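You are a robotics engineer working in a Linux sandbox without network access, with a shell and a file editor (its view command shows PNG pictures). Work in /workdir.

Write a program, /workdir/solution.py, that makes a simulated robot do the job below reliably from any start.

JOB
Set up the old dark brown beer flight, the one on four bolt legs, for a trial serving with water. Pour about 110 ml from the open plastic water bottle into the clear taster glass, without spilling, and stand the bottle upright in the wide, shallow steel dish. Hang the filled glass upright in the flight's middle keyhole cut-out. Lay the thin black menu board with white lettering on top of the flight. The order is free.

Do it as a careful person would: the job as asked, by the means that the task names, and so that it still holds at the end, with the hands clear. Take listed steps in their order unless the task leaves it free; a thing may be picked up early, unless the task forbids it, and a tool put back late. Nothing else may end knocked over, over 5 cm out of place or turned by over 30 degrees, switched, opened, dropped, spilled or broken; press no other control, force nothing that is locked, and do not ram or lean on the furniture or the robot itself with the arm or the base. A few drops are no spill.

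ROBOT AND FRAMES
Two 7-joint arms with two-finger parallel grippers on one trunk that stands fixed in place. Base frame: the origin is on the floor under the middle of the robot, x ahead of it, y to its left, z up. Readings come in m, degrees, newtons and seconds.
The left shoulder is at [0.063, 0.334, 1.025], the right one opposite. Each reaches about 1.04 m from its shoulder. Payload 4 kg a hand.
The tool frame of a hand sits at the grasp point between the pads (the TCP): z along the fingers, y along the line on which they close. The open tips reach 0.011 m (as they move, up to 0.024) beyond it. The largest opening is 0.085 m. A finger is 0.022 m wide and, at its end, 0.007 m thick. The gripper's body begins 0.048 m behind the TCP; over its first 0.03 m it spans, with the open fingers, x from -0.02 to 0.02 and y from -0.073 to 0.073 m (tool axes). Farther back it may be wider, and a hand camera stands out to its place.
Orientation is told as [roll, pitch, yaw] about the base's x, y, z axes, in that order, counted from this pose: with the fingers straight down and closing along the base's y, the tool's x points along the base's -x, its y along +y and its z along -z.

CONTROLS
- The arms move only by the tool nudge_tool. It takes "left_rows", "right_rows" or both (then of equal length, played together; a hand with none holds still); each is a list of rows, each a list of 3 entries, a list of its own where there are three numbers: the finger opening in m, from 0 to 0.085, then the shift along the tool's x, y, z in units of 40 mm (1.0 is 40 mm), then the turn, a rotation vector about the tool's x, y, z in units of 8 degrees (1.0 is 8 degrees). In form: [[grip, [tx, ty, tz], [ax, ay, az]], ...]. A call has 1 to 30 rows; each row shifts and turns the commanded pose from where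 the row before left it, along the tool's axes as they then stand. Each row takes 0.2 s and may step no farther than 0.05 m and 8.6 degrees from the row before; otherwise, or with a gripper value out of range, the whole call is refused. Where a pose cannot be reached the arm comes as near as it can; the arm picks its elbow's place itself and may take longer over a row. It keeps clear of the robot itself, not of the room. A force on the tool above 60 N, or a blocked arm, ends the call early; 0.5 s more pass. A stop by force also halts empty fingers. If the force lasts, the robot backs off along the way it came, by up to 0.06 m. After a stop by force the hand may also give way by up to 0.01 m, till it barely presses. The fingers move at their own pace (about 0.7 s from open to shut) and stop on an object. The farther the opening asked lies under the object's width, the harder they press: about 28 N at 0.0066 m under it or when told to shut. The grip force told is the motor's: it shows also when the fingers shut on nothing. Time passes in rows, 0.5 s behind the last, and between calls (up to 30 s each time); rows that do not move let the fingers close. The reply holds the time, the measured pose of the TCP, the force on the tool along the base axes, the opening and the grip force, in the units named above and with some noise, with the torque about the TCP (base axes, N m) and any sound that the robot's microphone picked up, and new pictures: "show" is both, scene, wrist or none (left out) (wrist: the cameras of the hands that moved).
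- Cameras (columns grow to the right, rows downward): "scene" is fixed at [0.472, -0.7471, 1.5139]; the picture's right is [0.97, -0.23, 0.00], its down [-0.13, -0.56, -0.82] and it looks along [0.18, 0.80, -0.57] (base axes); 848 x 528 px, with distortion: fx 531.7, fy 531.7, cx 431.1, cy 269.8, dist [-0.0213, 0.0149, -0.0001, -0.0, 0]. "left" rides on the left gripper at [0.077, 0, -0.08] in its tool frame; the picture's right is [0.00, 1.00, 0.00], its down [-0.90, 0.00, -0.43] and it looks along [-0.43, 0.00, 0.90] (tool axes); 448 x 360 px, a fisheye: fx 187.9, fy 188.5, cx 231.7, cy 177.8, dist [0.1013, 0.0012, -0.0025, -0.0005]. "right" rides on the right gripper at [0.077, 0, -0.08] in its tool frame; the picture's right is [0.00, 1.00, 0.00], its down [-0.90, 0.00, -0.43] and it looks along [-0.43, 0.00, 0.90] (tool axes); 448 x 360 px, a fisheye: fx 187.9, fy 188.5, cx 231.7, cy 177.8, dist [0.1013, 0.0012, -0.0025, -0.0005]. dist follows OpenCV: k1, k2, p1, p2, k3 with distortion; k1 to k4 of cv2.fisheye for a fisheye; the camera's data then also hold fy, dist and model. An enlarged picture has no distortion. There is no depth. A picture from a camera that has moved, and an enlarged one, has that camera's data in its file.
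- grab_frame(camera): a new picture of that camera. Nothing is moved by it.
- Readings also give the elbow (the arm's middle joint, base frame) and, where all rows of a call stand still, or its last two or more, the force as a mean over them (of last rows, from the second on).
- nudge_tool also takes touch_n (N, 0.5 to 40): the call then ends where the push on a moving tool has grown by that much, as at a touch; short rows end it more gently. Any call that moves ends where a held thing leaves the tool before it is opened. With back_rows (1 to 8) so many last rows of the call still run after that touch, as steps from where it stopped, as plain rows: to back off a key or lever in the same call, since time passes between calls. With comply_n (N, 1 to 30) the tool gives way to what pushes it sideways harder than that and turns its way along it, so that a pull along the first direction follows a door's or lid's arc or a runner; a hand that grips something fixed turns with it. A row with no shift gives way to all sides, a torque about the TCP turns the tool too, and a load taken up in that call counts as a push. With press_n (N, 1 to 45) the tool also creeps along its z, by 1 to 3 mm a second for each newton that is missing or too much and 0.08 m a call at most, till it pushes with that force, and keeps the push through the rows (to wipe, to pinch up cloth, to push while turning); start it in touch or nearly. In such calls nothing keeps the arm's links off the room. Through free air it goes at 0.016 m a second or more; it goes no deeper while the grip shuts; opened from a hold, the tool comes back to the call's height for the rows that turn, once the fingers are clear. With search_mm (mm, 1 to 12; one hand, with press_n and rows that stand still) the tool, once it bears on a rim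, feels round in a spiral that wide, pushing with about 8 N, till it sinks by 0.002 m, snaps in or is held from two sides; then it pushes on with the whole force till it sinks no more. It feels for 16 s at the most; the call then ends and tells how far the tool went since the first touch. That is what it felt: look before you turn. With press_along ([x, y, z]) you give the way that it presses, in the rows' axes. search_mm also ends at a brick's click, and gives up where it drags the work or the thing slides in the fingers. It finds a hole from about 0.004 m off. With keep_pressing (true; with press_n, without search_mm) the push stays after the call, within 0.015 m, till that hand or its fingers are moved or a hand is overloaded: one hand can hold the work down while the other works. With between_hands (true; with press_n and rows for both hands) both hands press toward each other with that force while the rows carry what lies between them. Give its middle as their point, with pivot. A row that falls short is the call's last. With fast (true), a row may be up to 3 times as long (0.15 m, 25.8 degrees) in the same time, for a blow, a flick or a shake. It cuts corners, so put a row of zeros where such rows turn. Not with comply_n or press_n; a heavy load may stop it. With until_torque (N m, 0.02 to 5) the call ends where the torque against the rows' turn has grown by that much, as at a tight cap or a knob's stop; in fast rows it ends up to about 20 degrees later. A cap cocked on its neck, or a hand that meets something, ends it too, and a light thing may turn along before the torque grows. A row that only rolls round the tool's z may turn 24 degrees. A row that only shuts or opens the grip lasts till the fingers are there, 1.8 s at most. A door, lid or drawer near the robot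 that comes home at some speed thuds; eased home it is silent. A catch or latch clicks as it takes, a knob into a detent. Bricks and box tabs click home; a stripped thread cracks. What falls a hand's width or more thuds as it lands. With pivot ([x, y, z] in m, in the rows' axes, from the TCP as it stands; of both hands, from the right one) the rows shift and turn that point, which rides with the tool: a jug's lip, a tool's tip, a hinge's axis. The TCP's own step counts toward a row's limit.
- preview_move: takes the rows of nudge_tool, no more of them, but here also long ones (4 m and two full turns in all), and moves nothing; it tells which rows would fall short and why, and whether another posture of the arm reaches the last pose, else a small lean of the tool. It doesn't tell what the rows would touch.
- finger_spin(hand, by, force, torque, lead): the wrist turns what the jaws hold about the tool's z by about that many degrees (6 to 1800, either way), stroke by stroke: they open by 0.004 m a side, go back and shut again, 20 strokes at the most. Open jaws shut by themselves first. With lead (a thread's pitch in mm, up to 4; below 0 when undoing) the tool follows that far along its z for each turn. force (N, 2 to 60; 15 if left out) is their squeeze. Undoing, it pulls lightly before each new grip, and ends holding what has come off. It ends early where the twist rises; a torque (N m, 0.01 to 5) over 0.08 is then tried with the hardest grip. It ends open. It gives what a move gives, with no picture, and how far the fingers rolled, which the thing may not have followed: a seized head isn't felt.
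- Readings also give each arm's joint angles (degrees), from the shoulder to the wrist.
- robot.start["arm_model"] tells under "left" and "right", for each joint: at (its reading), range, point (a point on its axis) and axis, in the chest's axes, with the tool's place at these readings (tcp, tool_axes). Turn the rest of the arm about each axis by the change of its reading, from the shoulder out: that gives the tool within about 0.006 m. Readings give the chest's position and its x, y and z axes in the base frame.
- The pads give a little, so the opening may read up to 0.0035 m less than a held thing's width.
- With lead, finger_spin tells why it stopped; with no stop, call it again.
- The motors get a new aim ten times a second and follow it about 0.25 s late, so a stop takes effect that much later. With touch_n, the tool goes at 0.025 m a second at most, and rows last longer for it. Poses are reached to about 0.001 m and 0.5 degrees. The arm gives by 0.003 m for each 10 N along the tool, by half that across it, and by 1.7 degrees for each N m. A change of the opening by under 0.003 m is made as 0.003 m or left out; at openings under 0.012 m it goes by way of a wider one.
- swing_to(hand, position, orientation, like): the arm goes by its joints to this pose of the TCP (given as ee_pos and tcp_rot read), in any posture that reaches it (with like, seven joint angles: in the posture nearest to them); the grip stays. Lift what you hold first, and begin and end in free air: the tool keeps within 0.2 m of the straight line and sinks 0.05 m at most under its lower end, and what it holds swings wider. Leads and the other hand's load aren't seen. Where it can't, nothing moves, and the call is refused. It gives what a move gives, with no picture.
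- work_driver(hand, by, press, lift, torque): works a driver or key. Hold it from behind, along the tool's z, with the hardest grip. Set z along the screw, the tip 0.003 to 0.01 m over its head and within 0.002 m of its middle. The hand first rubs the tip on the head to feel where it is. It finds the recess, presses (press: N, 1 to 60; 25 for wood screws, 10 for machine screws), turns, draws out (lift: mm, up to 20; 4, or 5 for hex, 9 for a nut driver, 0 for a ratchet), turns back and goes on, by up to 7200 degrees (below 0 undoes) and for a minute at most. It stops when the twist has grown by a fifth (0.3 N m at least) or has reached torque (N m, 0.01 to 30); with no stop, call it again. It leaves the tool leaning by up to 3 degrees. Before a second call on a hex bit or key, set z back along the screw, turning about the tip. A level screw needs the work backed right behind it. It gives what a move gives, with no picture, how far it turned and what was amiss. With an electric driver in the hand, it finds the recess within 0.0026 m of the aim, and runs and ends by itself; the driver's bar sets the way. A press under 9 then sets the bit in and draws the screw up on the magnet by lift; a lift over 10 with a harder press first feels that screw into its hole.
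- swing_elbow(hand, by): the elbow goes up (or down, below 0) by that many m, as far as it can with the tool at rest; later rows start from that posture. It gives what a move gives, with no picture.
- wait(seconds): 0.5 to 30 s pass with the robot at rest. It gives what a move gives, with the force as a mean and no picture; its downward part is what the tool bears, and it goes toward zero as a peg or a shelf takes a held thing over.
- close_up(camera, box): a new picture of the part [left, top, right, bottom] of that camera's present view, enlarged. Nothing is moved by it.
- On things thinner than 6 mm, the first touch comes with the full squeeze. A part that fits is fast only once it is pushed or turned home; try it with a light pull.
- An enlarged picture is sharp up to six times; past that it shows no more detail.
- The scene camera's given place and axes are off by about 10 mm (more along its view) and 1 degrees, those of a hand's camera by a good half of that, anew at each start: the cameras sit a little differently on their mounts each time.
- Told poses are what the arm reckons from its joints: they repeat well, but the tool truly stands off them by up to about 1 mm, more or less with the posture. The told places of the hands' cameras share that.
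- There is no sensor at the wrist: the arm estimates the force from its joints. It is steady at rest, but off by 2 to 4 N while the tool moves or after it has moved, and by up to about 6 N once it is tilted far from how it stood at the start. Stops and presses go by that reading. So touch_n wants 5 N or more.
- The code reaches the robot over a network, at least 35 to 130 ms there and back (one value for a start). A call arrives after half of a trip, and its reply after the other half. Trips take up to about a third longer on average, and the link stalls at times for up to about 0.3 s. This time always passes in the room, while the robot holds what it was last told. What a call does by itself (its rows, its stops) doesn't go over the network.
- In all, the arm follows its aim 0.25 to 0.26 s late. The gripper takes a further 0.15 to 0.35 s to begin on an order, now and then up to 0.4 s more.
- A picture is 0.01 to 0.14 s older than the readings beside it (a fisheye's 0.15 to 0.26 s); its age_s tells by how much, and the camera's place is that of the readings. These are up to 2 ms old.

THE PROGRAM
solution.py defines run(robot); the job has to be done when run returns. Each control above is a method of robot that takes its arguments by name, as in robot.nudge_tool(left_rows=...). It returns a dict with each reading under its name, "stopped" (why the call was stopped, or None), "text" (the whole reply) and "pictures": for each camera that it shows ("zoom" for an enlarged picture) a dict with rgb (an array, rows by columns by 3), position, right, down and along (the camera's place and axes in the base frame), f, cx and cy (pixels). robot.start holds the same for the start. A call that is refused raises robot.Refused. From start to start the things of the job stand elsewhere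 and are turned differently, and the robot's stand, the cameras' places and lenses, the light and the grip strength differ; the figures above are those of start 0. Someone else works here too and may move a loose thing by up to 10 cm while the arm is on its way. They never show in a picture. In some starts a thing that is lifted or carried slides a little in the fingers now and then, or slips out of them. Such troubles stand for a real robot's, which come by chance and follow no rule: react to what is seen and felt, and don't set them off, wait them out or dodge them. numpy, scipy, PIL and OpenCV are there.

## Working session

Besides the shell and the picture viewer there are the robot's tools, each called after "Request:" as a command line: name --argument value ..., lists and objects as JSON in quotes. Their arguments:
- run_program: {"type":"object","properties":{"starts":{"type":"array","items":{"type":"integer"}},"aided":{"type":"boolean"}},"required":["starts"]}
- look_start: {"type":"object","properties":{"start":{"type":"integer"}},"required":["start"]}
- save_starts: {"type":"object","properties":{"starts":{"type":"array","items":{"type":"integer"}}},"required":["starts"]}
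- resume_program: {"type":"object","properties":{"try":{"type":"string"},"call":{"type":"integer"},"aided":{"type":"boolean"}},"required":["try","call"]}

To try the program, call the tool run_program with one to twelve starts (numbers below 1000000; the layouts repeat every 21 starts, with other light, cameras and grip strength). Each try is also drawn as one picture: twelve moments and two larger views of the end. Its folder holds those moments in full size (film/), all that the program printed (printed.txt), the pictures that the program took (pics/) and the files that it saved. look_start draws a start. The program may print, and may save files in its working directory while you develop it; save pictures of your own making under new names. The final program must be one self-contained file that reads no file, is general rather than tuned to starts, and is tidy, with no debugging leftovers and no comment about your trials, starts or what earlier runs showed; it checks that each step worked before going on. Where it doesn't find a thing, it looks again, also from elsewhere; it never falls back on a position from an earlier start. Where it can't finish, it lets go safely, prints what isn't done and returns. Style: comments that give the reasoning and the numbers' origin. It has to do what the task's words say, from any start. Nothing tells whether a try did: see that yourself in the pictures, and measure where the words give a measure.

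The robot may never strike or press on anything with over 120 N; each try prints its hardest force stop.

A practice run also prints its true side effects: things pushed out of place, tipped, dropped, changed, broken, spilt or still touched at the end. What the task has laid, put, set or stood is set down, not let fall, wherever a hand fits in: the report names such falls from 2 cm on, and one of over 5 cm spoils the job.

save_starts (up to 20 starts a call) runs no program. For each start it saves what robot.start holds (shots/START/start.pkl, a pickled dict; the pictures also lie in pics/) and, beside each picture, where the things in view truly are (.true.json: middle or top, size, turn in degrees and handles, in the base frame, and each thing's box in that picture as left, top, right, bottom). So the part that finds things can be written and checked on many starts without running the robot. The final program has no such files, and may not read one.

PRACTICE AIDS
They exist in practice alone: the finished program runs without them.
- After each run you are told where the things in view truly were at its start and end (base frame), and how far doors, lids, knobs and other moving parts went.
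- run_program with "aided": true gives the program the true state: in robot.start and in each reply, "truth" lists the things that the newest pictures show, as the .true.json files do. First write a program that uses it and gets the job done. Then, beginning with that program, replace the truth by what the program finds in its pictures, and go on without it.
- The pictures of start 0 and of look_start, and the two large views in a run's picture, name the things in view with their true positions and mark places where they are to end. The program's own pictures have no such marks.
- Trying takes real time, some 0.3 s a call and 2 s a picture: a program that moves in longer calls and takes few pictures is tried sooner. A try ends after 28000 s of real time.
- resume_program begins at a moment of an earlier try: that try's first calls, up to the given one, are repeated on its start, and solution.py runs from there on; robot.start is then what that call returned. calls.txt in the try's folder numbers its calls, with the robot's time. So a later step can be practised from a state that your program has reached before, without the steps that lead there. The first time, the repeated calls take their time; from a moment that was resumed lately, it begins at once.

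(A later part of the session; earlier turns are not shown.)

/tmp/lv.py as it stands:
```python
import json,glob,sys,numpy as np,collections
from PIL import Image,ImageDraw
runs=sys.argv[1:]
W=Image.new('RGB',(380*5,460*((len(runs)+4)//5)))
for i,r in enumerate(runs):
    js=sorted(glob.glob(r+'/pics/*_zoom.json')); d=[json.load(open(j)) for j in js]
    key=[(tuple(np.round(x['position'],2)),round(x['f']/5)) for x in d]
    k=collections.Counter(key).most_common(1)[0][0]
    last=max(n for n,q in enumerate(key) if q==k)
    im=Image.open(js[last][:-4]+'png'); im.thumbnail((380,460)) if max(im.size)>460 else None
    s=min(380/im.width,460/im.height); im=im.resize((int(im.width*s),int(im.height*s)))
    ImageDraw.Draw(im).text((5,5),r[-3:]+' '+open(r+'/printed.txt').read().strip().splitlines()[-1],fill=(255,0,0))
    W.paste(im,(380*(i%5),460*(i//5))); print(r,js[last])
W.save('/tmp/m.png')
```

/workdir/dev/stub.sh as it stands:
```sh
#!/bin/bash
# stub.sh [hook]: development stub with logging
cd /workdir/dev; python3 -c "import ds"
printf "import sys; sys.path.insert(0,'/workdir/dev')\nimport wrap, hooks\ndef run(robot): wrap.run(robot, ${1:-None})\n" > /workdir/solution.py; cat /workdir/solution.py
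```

Request:
run_program --starts '[153,154,155,156,157,158,159,160,161,162,163]'

```text
start 153: the program ran to its end; ended at 389 s after 261 calls; force stops 0; side effects: none; picture: runs/050_start153/film.png
truly, at the start (base frame, m): water bottle middle [0.753, -0.111, 0.966], turned -113.0 degrees; taster glass middle [0.649, 0.038, 0.913], turned -99.0 degrees; steel parts dish middle [0.494, -0.06, 0.881], turned -45.0 degrees; old beer flight second keyhole top [0.752, 0.15, 0.906], turned -90.0 degrees; menu board middle [0.55, 0.23, 0.881], turned -90.0 degrees; old beer flight middle [0.783, 0.15, 0.959], turned -90.0 degrees; cherry offcut middle [0.55, 0.23, 0.87], turned -90.0 degrees; work light button middle [0.66, 0.468, 1.153], slid to -0.0 (shut 0.0, open 0.002); grimy carriage bolt middle [0.727, 0.284, 0.917], turned -90.0 degrees; lid middle [0.5, -0.38, 0.866], turned -90.0 degrees
truly, at the end (base frame, m): water bottle middle [0.494, -0.059, 0.98], turned -94.0 degrees; taster glass middle [0.751, 0.149, 0.96], turned -101.0 degrees; steel parts dish middle [0.494, -0.06, 0.881], turned -45.0 degrees; old beer flight second keyhole top [0.751, 0.15, 0.906], turned -90.0 degrees; menu board middle [0.818, 0.151, 0.97], turned -90.0 degrees; old beer flight middle [0.783, 0.15, 0.959], turned -90.0 degrees; work light button middle [0.66, 0.468, 1.153], slid to -0.0 (shut 0.0, open 0.002); cherry offcut middle [0.55, 0.23, 0.87], turned -90.0 degrees; small-headed carriage bolt middle [0.725, 0.017, 0.917], turned -90.0 degrees; grimy carriage bolt middle [0.727, 0.284, 0.917], turned -90.0 degrees
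truly, parts that move: work light button slides from 0 (shut) to 2 (open) mm: -0 at the start, -0 to -0 on the way, -0 at the end; first toolbox latch turns from 0 (shut) to 80 (open) degrees: -0 at the start, -0 to -0 on the way, -0 at the end; second toolbox latch turns from 0 (shut) to 80 (open) degrees: -0 at the start, -0 to -0 on the way, -0 at the end; top tool drawer slides from 0 (shut) to 360 (open) mm: 0 at the start, 0 to 0 on the way, 0 at the end; middle tool drawer slides from 0 (shut) to 360 (open) mm: 0 at the start, 0 to 0 on the way, 0 at the end; toolbox handle turns from 0 (shut) to 90 (open) degrees: -0 at the start, -0 to -0 on the way, -0 at the end; toolbox lid turns from 0 (shut) to 100 (open) degrees: -0 at the start, -0 to -0 on the way, -0 at the end
Trouble while trying to hang the glass: the glass is no longer where it was.
Done, with 120 ml in the glass.

start 154: the program ran to its end; ended at 392 s after 279 calls; force stops 0; side effects: none; picture: runs/050_start154/film.png
truly, at the start (base frame, m): water bottle middle [0.868, -0.137, 0.966], turned 47.0 degrees; taster glass middle [0.648, -0.118, 0.913], turned 96.0 degrees; steel parts dish middle [0.619, -0.29, 0.881], turned -161.0 degrees; old beer flight second keyhole top [0.802, 0.1, 0.906], turned -90.0 degrees; menu board middle [0.6, 0.18, 0.881], turned -90.0 degrees; old beer flight middle [0.833, 0.1, 0.959], turned -90.0 degrees; cherry offcut middle [0.6, 0.18, 0.87], turned -90.0 degrees
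truly, at the end (base frame, m): water bottle middle [0.621, -0.29, 0.98], turned 100.0 degrees; taster glass middle [0.803, 0.1, 0.963], turned 114.0 degrees; steel parts dish middle [0.619, -0.29, 0.881], turned -161.0 degrees; old beer flight second keyhole top [0.802, 0.1, 0.906], turned -90.0 degrees; menu board middle [0.87, 0.102, 0.97], turned -91.0 degrees; old beer flight middle [0.833, 0.101, 0.959], turned -90.0 degrees; work light button middle [0.71, 0.418, 1.153], slid to -0.0 (shut 0.0, open 0.002); lid middle [0.55, -0.43, 0.866], turned -90.0 degrees; oak flight board middle [0.83, -0.4, 0.975], turned -90.0 degrees; assembly cradle middle [0.83, -0.4, 0.912], turned -90.0 degrees; cherry offcut middle [0.6, 0.18, 0.87], turned -90.0 degrees; new carriage bolt middle [0.79, -0.575, 0.868], turned -90.0 degrees; small-headed carriage bolt middle [0.776, -0.032, 0.917], turned -90.0 degrees; new carriage bolt middle [0.79, -0.609, 0.868], turned -90.0 degrees
truly, parts that move: work light button slides from 0 (shut) to 2 (open) mm: -0 at the start, -0 to -0 on the way, -0 at the end; first toolbox latch turns from 0 (shut) to 80 (open) degrees: -0 at the start, -0 to -0 on the way, -0 at the end; second toolbox latch turns from 0 (shut) to 80 (open) degrees: -0 at the start, -0 to -0 on the way, -0 at the end; top tool drawer slides from 0 (shut) to 360 (open) mm: 0 at the start, 0 to 0 on the way, 0 at the end; middle tool drawer slides from 0 (shut) to 360 (open) mm: 0 at the start, 0 to 0 on the way, 0 at the end; toolbox handle turns from 0 (shut) to 90 (open) degrees: -0 at the start, -0 to -0 on the way, -0 at the end; toolbox lid turns from 0 (shut) to 100 (open) degrees: -0 at the start, -0 to -0 on the way, -0 at the end; top supply drawer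 slides from 0 (shut) to 360 (open) mm: 0 at the start, 0 to 0 on the way, 0 at the end
Done, with 120 ml in the glass.

start 155: the program ran to its end; ended at 326 s after 232 calls; force stops 0; side effects: none; picture: runs/050_start155/film.png
truly, at the start (base frame, m): water bottle middle [0.802, -0.058, 0.966], turned 57.0 degrees; taster glass middle [0.523, 0.046, 0.913], turned 142.0 degrees; steel parts dish middle [0.611, -0.124, 0.881], turned 20.0 degrees; old beer flight second keyhole top [0.802, 0.15, 0.906], turned -90.0 degrees; menu board middle [0.6, 0.23, 0.881], turned -90.0 degrees; old beer flight middle [0.833, 0.15, 0.959], turned -90.0 degrees; cherry offcut middle [0.6, 0.23, 0.87], turned -90.0 degrees; lid middle [0.55, -0.38, 0.866], turned -90.0 degrees
truly, at the end (base frame, m): water bottle middle [0.613, -0.125, 0.98], turned 70.0 degrees; taster glass middle [0.801, 0.15, 0.962], turned 161.0 degrees; steel parts dish middle [0.611, -0.124, 0.881], turned 20.0 degrees; old beer flight second keyhole top [0.801, 0.15, 0.906], turned -90.0 degrees; menu board middle [0.87, 0.15, 0.97], turned -90.0 degrees; old beer flight middle [0.833, 0.15, 0.959], turned -90.0 degrees; work light button middle [0.71, 0.468, 1.153], slid to -0.0 (shut 0.0, open 0.002); lid middle [0.55, -0.38, 0.866], turned -90.0 degrees; oak flight board middle [0.83, -0.35, 0.975], turned -90.0 degrees; small-headed carriage bolt middle [0.775, 0.017, 0.917], turned -90.0 degrees; cherry offcut middle [0.6, 0.23, 0.87], turned -90.0 degrees; assembly cradle middle [0.83, -0.35, 0.912], turned -90.0 degrees
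truly, parts that move: work light button slides from 0 (shut) to 2 (open) mm: -0 at the start, -0 to -0 on the way, -0 at the end; first toolbox latch turns from 0 (shut) to 80 (open) degrees: -0 at the start, -0 to -0 on the way, -0 at the end; second toolbox latch turns from 0 (shut) to 80 (open) degrees: -0 at the start, -0 to -0 on the way, -0 at the end; top tool drawer slides from 0 (shut) to 360 (open) mm: 0 at the start, 0 to 0 on the way, 0 at the end; middle tool drawer slides from 0 (shut) to 360 (open) mm: 0 at the start, 0 to 0 on the way, 0 at the end; toolbox handle turns from 0 (shut) to 90 (open) degrees: -0 at the start, -0 to -0 on the way, -0 at the end; toolbox lid turns from 0 (shut) to 100 (open) degrees: -0 at the start, -0 to -0 on the way, -0 at the end
Done, with 109 ml in the glass.

start 156: the program ran to its end; ended at 336 s after 234 calls; force stops 0; side effects: none; picture: runs/050_start156/film.png
truly, at the start (base frame, m): water bottle middle [0.717, -0.075, 0.966], turned -31.0 degrees; taster glass middle [0.43, 0.139, 0.913], turned -97.0 degrees; steel parts dish middle [0.493, -0.188, 0.881], turned 48.0 degrees; old beer flight second keyhole top [0.752, 0.15, 0.906], turned -90.0 degrees; menu board middle [0.55, 0.23, 0.881], turned -90.0 degrees; old beer flight middle [0.783, 0.15, 0.959], turned -90.0 degrees; cherry offcut middle [0.55, 0.23, 0.87], turned -90.0 degrees; grimy carriage bolt middle [0.727, 0.284, 0.917], turned -90.0 degrees; lid middle [0.5, -0.38, 0.866], turned -90.0 degrees
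truly, at the end (base frame, m): water bottle middle [0.493, -0.189, 0.98], turned -60.0 degrees; taster glass middle [0.751, 0.149, 0.962], turned -57.0 degrees; steel parts dish middle [0.493, -0.188, 0.881], turned 48.0 degrees; old beer flight second keyhole top [0.752, 0.15, 0.906], turned -90.0 degrees; menu board middle [0.819, 0.153, 0.97], turned -90.0 degrees; old beer flight middle [0.783, 0.15, 0.959], turned -90.0 degrees; lid middle [0.5, -0.38, 0.866], turned -90.0 degrees; cherry offcut middle [0.55, 0.23, 0.87], turned -90.0 degrees; small-headed carriage bolt middle [0.725, 0.017, 0.917], turned -90.0 degrees; grimy carriage bolt middle [0.727, 0.284, 0.917], turned -90.0 degrees
truly, parts that move: first toolbox latch turns from 0 (shut) to 80 (open) degrees: -0 at the start, -0 to -0 on the way, -0 at the end; second toolbox latch turns from 0 (shut) to 80 (open) degrees: -0 at the start, -0 to -0 on the way, -0 at the end; toolbox handle turns from 0 (shut) to 90 (open) degrees: -0 at the start, -0 to -0 on the way, -0 at the end; top tool drawer slides from 0 (shut) to 360 (open) mm: 0 at the start, 0 to 0 on the way, 0 at the end; middle tool drawer slides from 0 (shut) to 360 (open) mm: 0 at the start, 0 to 0 on the way, 0 at the end; toolbox lid turns from 0 (shut) to 100 (open) degrees: -0 at the start, -0 to -0 on the way, -0 at the end; top supply drawer slides from 0 (shut) to 360 (open) mm: 0 at the start, 0 to 0 on the way, 0 at the end
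Done, with 111 ml in the glass.

start 157: the program ran to its end; ended at 337 s after 228 calls; force stops 0; side effects: none; picture: runs/050_start157/film.png
truly, at the start (base frame, m): water bottle middle [0.74, -0.054, 0.966], turned 108.0 degrees; taster glass middle [0.636, 0.016, 0.913], turned 158.0 degrees; steel parts dish middle [0.538, -0.247, 0.881], turned -41.0 degrees; old beer flight second keyhole top [0.802, 0.15, 0.906], turned -90.0 degrees; menu board middle [0.6, 0.23, 0.881], turned -90.0 degrees; old beer flight middle [0.833, 0.15, 0.959], turned -90.0 degrees; cherry offcut middle [0.6, 0.23, 0.87], turned -90.0 degrees; work light button middle [0.71, 0.468, 1.153], slid to -0.0 (shut 0.0, open 0.002); lid middle [0.55, -0.38, 0.866], turned -90.0 degrees
truly, at the end (base frame, m): water bottle middle [0.538, -0.248, 0.98], turned 149.0 degrees; taster glass middle [0.801, 0.151, 0.963], turned 168.0 degrees; steel parts dish middle [0.538, -0.247, 0.881], turned -41.0 degrees; old beer flight second keyhole top [0.801, 0.151, 0.906], turned -90.0 degrees; menu board middle [0.871, 0.152, 0.97], turned -90.0 degrees; old beer flight middle [0.832, 0.151, 0.959], turned -90.0 degrees; lid middle [0.55, -0.38, 0.866], turned -90.0 degrees; work light button middle [0.71, 0.468, 1.153], slid to -0.0 (shut 0.0, open 0.002); oak flight board middle [0.83, -0.35, 0.975], turned -90.0 degrees; cherry offcut middle [0.6, 0.23, 0.87], turned -90.0 degrees; assembly cradle middle [0.83, -0.35, 0.912], turned -90.0 degrees
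truly, parts that move: work light button slides from 0 (shut) to 2 (open) mm: -0 at the start, -0 to -0 on the way, -0 at the end; first toolbox latch turns from 0 (shut) to 80 (open) degrees: -0 at the start, -0 to -0 on the way, -0 at the end; second toolbox latch turns from 0 (shut) to 80 (open) degrees: -0 at the start, -0 to -0 on the way, -0 at the end; top tool drawer slides from 0 (shut) to 360 (open) mm: 0 at the start, 0 to 0 on the way, 0 at the end; middle tool drawer slides from 0 (shut) to 360 (open) mm: 0 at the start, 0 to 0 on the way, 0 at the end; toolbox handle turns from 0 (shut) to 90 (open) degrees: -0 at the start, -0 to -0 on the way, -0 at the end; toolbox lid turns from 0 (shut) to 100 (open) degrees: -0 at the start, -0 to -0 on the way, -0 at the end; top supply drawer slides from 0 (shut) to 360 (open) mm: 0 at the start, 0 to 0 on the way, 0 at the end
Done, with 105 ml in the glass.

start 158: the program ran to its end; ended at 369 s after 257 calls; force stops 0; side effects: none; picture: runs/050_start158/film.png
truly, at the start (base frame, m): water bottle middle [0.721, -0.059, 0.966], turned -42.0 degrees; taster glass middle [0.53, 0.064, 0.913], turned 153.0 degrees; steel parts dish middle [0.506, -0.134, 0.881], turned 176.0 degrees; old beer flight second keyhole top [0.752, 0.15, 0.906], turned -90.0 degrees; menu board middle [0.55, 0.23, 0.881], turned -90.0 degrees; old beer flight middle [0.783, 0.15, 0.959], turned -90.0 degrees; cherry offcut middle [0.55, 0.23, 0.87], turned -90.0 degrees; lid middle [0.5, -0.38, 0.866], turned -90.0 degrees; work light button middle [0.66, 0.468, 1.153], slid to -0.0 (shut 0.0, open 0.002)
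truly, at the end (base frame, m): water bottle middle [0.503, -0.131, 0.98], turned -10.0 degrees; taster glass middle [0.746, 0.157, 0.962], turned 173.0 degrees; steel parts dish middle [0.506, -0.134, 0.881], turned 176.0 degrees; old beer flight second keyhole top [0.746, 0.157, 0.906], turned -91.0 degrees; menu board middle [0.815, 0.157, 0.97], turned -90.0 degrees; old beer flight middle [0.778, 0.157, 0.959], turned -91.0 degrees; work light button middle [0.66, 0.468, 1.153], slid to -0.0 (shut 0.0, open 0.002); lid middle [0.5, -0.38, 0.866], turned -90.0 degrees; cherry offcut middle [0.55, 0.23, 0.87], turned -90.0 degrees; oak flight board middle [0.78, -0.35, 0.975], turned -90.0 degrees; small-headed carriage bolt middle [0.718, 0.025, 0.917], turned -91.0 degrees; grimy carriage bolt middle [0.724, 0.293, 0.917], turned -91.0 degrees; assembly cradle middle [0.78, -0.35, 0.912], turned -90.0 degrees
truly, parts that move: work light button slides from 0 (shut) to 2 (open) mm: -0 at the start, -0 to -0 on the way, -0 at the end; first toolbox latch turns from 0 (shut) to 80 (open) degrees: -0 at the start, -0 to -0 on the way, -0 at the end; second toolbox latch turns from 0 (shut) to 80 (open) degrees: -0 at the start, -0 to -0 on the way, -0 at the end; top tool drawer slides from 0 (shut) to 360 (open) mm: 0 at the start, 0 to 0 on the way, 0 at the end; middle tool drawer slides from 0 (shut) to 360 (open) mm: 0 at the start, 0 to 0 on the way, 0 at the end; toolbox handle turns from 0 (shut) to 90 (open) degrees: -0 at the start, -0 to -0 on the way, -0 at the end; toolbox lid turns from 0 (shut) to 100 (open) degrees: -0 at the start, -0 to -0 on the way, -0 at the end
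Trouble while trying to pour the water: the bottle has slid by 0.018 m in the fingers.
Trouble while trying to pour the water: the bottle has slid by 0.018 m in the fingers.
Done, with 106 ml in the glass.

start 159: the program ran to its end; ended at 649 s after 451 calls; force stops 0; side effects: none; picture: runs/050_start159/film.png
truly, at the start (base frame, m): water bottle middle [0.764, -0.081, 0.966], turned 134.0 degrees; taster glass middle [0.633, 0.115, 0.913], turned 13.0 degrees; steel parts dish middle [0.526, -0.187, 0.881], turned -24.0 degrees; old beer flight second keyhole top [0.752, 0.15, 0.906], turned -90.0 degrees; menu board middle [0.55, 0.23, 0.881], turned -90.0 degrees; old beer flight middle [0.783, 0.15, 0.959], turned -90.0 degrees; cherry offcut middle [0.55, 0.23, 0.87], turned -90.0 degrees; lid middle [0.5, -0.38, 0.866], turned -90.0 degrees
truly, at the end (base frame, m): water bottle middle [0.529, -0.189, 0.98], turned -149.0 degrees; taster glass middle [0.751, 0.15, 0.963], turned 18.0 degrees; steel parts dish middle [0.526, -0.187, 0.881], turned -24.0 degrees; old beer flight second keyhole top [0.751, 0.15, 0.906], turned -90.0 degrees; menu board middle [0.818, 0.151, 0.97], turned -89.0 degrees; old beer flight middle [0.783, 0.15, 0.959], turned -90.0 degrees; lid middle [0.5, -0.38, 0.866], turned -90.0 degrees; oak flight board middle [0.78, -0.35, 0.975], turned -90.0 degrees; assembly cradle middle [0.78, -0.35, 0.912], turned -90.0 degrees; cherry offcut middle [0.55, 0.23, 0.87], turned -90.0 degrees; small-headed carriage bolt middle [0.725, 0.017, 0.917], turned -90.0 degrees; grimy carriage bolt middle [0.727, 0.284, 0.917], turned -90.0 degrees
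truly, parts that move: first toolbox latch turns from 0 (shut) to 80 (open) degrees: -0 at the start, -0 to -0 on the way, -0 at the end; second toolbox latch turns from 0 (shut) to 80 (open) degrees: -0 at the start, -0 to -0 on the way, -0 at the end; toolbox handle turns from 0 (shut) to 90 (open) degrees: -0 at the start, -0 to -0 on the way, -0 at the end; top tool drawer slides from 0 (shut) to 360 (open) mm: 0 at the start, 0 to 0 on the way, 0 at the end; middle tool drawer slides from 0 (shut) to 360 (open) mm: 0 at the start, 0 to 0 on the way, 0 at the end; toolbox lid turns from 0 (shut) to 100 (open) degrees: -0 at the start, -0 to -0 on the way, -0 at the end; top supply drawer slides from 0 (shut) to 360 (open) mm: 0 at the start, 0 to 0 on the way, 0 at the end
Trouble while trying to hang the glass: the glass is no longer where it was.
Trouble while trying to pour the water: the glass has moved.
Trouble while trying to pour the water: the glass is no longer where it was.
Trouble while trying to pour the water: the glass is no longer where it was.
Trouble while trying to pour the water: the glass is no longer where it was.
Done, with 113 ml in the glass.

start 160: the program ran to its end; ended at 336 s after 230 calls; force stops 0; side effects: none; picture: runs/050_start160/film.png
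truly, at the start (base frame, m): water bottle middle [0.769, -0.117, 0.966], turned 104.0 degrees; taster glass middle [0.49, 0.013, 0.913], turned 24.0 degrees; steel parts dish middle [0.534, -0.153, 0.881], turned -100.0 degrees; old beer flight second keyhole top [0.752, 0.15, 0.906], turned -90.0 degrees; menu board middle [0.55, 0.23, 0.881], turned -90.0 degrees; old beer flight middle [0.783, 0.15, 0.959], turned -90.0 degrees; cherry offcut middle [0.55, 0.23, 0.87], turned -90.0 degrees; lid middle [0.5, -0.38, 0.866], turned -90.0 degrees
truly, at the end (base frame, m): water bottle middle [0.528, -0.155, 0.98], turned 123.0 degrees; taster glass middle [0.752, 0.152, 0.963], turned 65.0 degrees; steel parts dish middle [0.534, -0.153, 0.881], turned -100.0 degrees; old beer flight second keyhole top [0.752, 0.152, 0.906], turned -90.0 degrees; menu board middle [0.819, 0.155, 0.97], turned -90.0 degrees; old beer flight middle [0.783, 0.152, 0.959], turned -90.0 degrees; lid middle [0.5, -0.38, 0.866], turned -90.0 degrees; cherry offcut middle [0.55, 0.23, 0.87], turned -90.0 degrees; small-headed carriage bolt middle [0.725, 0.019, 0.917], turned -90.0 degrees; grimy carriage bolt middle [0.728, 0.286, 0.917], turned -90.0 degrees; oak flight board middle [0.78, -0.35, 0.975], turned -90.0 degrees
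truly, parts that move: first toolbox latch turns from 0 (shut) to 80 (open) degrees: -0 at the start, -0 to -0 on the way, -0 at the end; second toolbox latch turns from 0 (shut) to 80 (open) degrees: -0 at the start, -0 to -0 on the way, -0 at the end; toolbox handle turns from 0 (shut) to 90 (open) degrees: -0 at the start, -0 to -0 on the way, -0 at the end; top tool drawer slides from 0 (shut) to 360 (open) mm: 0 at the start, 0 to 0 on the way, 0 at the end; middle tool drawer slides from 0 (shut) to 360 (open) mm: 0 at the start, 0 to 0 on the way, 0 at the end; toolbox lid turns from 0 (shut) to 100 (open) degrees: -0 at the start, -0 to -0 on the way, -0 at the end
Done, with 110 ml in the glass.

start 161: the program ran to its end; ended at 334 s after 240 calls; force stops 0; side effects: none; picture: runs/050_start161/film.png
truly, at the start (base frame, m): water bottle middle [0.764, -0.024, 0.966], turned 177.0 degrees; taster glass middle [0.504, 0.041, 0.913], turned 138.0 degrees; steel parts dish middle [0.537, -0.151, 0.881], turned -120.0 degrees; old beer flight second keyhole top [0.752, 0.2, 0.906], turned -90.0 degrees; menu board middle [0.55, 0.28, 0.881], turned -90.0 degrees; old beer flight middle [0.783, 0.2, 0.959], turned -90.0 degrees; cherry offcut middle [0.55, 0.28, 0.87], turned -90.0 degrees; lid middle [0.5, -0.33, 0.866], turned -90.0 degrees
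truly, at the end (base frame, m): water bottle middle [0.539, -0.149, 0.98], turned 145.0 degrees; taster glass middle [0.751, 0.2, 0.963], turned 167.0 degrees; steel parts dish middle [0.537, -0.151, 0.881], turned -119.0 degrees; old beer flight second keyhole top [0.751, 0.2, 0.906], turned -90.0 degrees; menu board middle [0.818, 0.201, 0.97], turned -90.0 degrees; old beer flight middle [0.783, 0.2, 0.959], turned -90.0 degrees; lid middle [0.5, -0.33, 0.866], turned -90.0 degrees; cherry offcut middle [0.55, 0.28, 0.87], turned -90.0 degrees; small-headed carriage bolt middle [0.725, 0.067, 0.917], turned -90.0 degrees; oak flight board middle [0.78, -0.3, 0.975], turned -90.0 degrees; grimy carriage bolt middle [0.727, 0.335, 0.917], turned -90.0 degrees; assembly cradle middle [0.78, -0.3, 0.912], turned -90.0 degrees
truly, parts that move: second toolbox latch turns from 0 (shut) to 80 (open) degrees: -0 at the start, -0 to -0 on the way, -0 at the end; first toolbox latch turns from 0 (shut) to 80 (open) degrees: -0 at the start, -0 to -0 on the way, -0 at the end; top tool drawer slides from 0 (shut) to 360 (open) mm: 0 at the start, 0 to 0 on the way, 0 at the end; middle tool drawer slides from 0 (shut) to 360 (open) mm: 0 at the start, 0 to 0 on the way, 0 at the end; toolbox handle turns from 0 (shut) to 90 (open) degrees: -0 at the start, -0 to -0 on the way, -0 at the end; toolbox lid turns from 0 (shut) to 100 (open) degrees: -0 at the start, -0 to -0 on the way, -0 at the end; top supply drawer slides from 0 (shut) to 360 (open) mm: 0 at the start, 0 to 0 on the way, 0 at the end
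Done, with 118 ml in the glass.

start 162: the program ran to its end; ended at 340 s after 227 calls; force stops 0; side effects: none; picture: runs/050_start162/film.png
truly, at the start (base frame, m): water bottle middle [0.682, -0.069, 0.966], turned 143.0 degrees; taster glass middle [0.634, 0.091, 0.913], turned 77.0 degrees; steel parts dish middle [0.453, -0.035, 0.881], turned 80.0 degrees; old beer flight second keyhole top [0.752, 0.2, 0.906], turned -90.0 degrees; menu board middle [0.55, 0.28, 0.881], turned -90.0 degrees; old beer flight middle [0.783, 0.2, 0.959], turned -90.0 degrees; lid middle [0.5, -0.33, 0.866], turned -90.0 degrees; cherry offcut middle [0.55, 0.28, 0.87], turned -90.0 degrees
truly, at the end (base frame, m): water bottle middle [0.45, -0.038, 0.98], turned 146.0 degrees; taster glass middle [0.752, 0.2, 0.963], turned 89.0 degrees; steel parts dish middle [0.453, -0.035, 0.881], turned 80.0 degrees; old beer flight second keyhole top [0.752, 0.2, 0.906], turned -90.0 degrees; menu board middle [0.819, 0.203, 0.97], turned -89.0 degrees; old beer flight middle [0.783, 0.2, 0.959], turned -90.0 degrees; cherry offcut middle [0.55, 0.28, 0.87], turned -90.0 degrees; grimy carriage bolt middle [0.727, 0.335, 0.917], turned -90.0 degrees; small-headed carriage bolt middle [0.725, 0.067, 0.917], turned -90.0 degrees; lid middle [0.5, -0.33, 0.866], turned -90.0 degrees
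truly, parts that move: second toolbox latch turns from 0 (shut) to 80 (open) degrees: -0 at the start, -0 to -0 on the way, -0 at the end; first toolbox latch turns from 0 (shut) to 80 (open) degrees: -0 at the start, -0 to -0 on the way, -0 at the end; top tool drawer slides from 0 (shut) to 360 (open) mm: 0 at the start, 0 to 0 on the way, 0 at the end; middle tool drawer slides from 0 (shut) to 360 (open) mm: 0 at the start, 0 to 0 on the way, 0 at the end; toolbox lid turns from 0 (shut) to 100 (open) degrees: -0 at the start, -0 to -0 on the way, -0 at the end; toolbox handle turns from 0 (shut) to 90 (open) degrees: -0 at the start, -0 to -0 on the way, -0 at the end
Done, with 111 ml in the glass.

start 163: the program ran to its end; ended at 348 s after 232 calls; force stops 0; side effects: none; picture: runs/050_start163/film.png
truly, at the start (base frame, m): water bottle middle [0.816, -0.037, 0.966], turned -19.0 degrees; taster glass middle [0.457, 0.171, 0.913], turned -150.0 degrees; steel parts dish middle [0.499, -0.016, 0.881], turned -46.0 degrees; old beer flight second keyhole top [0.752, 0.2, 0.906], turned -90.0 degrees; menu board middle [0.55, 0.28, 0.881], turned -90.0 degrees; old beer flight middle [0.783, 0.2, 0.959], turned -90.0 degrees; lid middle [0.5, -0.33, 0.866], turned -90.0 degrees; new carriage bolt middle [0.74, -0.577, 0.868], turned -90.0 degrees; new carriage bolt middle [0.74, -0.543, 0.868], turned -90.0 degrees; new carriage bolt middle [0.74, -0.509, 0.868], turned -90.0 degrees; new carriage bolt middle [0.74, -0.475, 0.868], turned -90.0 degrees
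truly, at the end (base frame, m): water bottle middle [0.5, -0.014, 0.98], turned -28.0 degrees; taster glass middle [0.752, 0.2, 0.962], turned -109.0 degrees; steel parts dish middle [0.499, -0.016, 0.881], turned -46.0 degrees; old beer flight second keyhole top [0.752, 0.2, 0.906], turned -90.0 degrees; menu board middle [0.82, 0.201, 0.97], turned -90.0 degrees; old beer flight middle [0.783, 0.2, 0.959], turned -90.0 degrees; work light button middle [0.66, 0.518, 1.153], slid to -0.0 (shut 0.0, open 0.002); cherry offcut middle [0.55, 0.28, 0.87], turned -90.0 degrees; small-headed carriage bolt middle [0.725, 0.067, 0.917], turned -90.0 degrees; grimy carriage bolt middle [0.728, 0.335, 0.917], turned -90.0 degrees; lid middle [0.5, -0.33, 0.866], turned -90.0 degrees
truly, parts that move: work light button slides from 0 (shut) to 2 (open) mm: -0 at the start, -0 to -0 on the way, -0 at the end; second toolbox latch turns from 0 (shut) to 80 (open) degrees: -0 at the start, -0 to -0 on the way, -0 at the end; first toolbox latch turns from 0 (shut) to 80 (open) degrees: -0 at the start, -0 to -0 on the way, -0 at the end; top tool drawer slides from 0 (shut) to 360 (open) mm: 0 at the start, 0 to 0 on the way, 0 at the end; middle tool drawer slides from 0 (shut) to 360 (open) mm: 0 at the start, 0 to 0 on the way, 0 at the end; toolbox handle turns from 0 (shut) to 90 (open) degrees: -0 at the start, -0 to -0 on the way, -0 at the end; toolbox lid turns from 0 (shut) to 100 (open) degrees: -0 at the start, -0 to -0 on the way, -0 at the end
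Done, with 120 ml in the glass.
```

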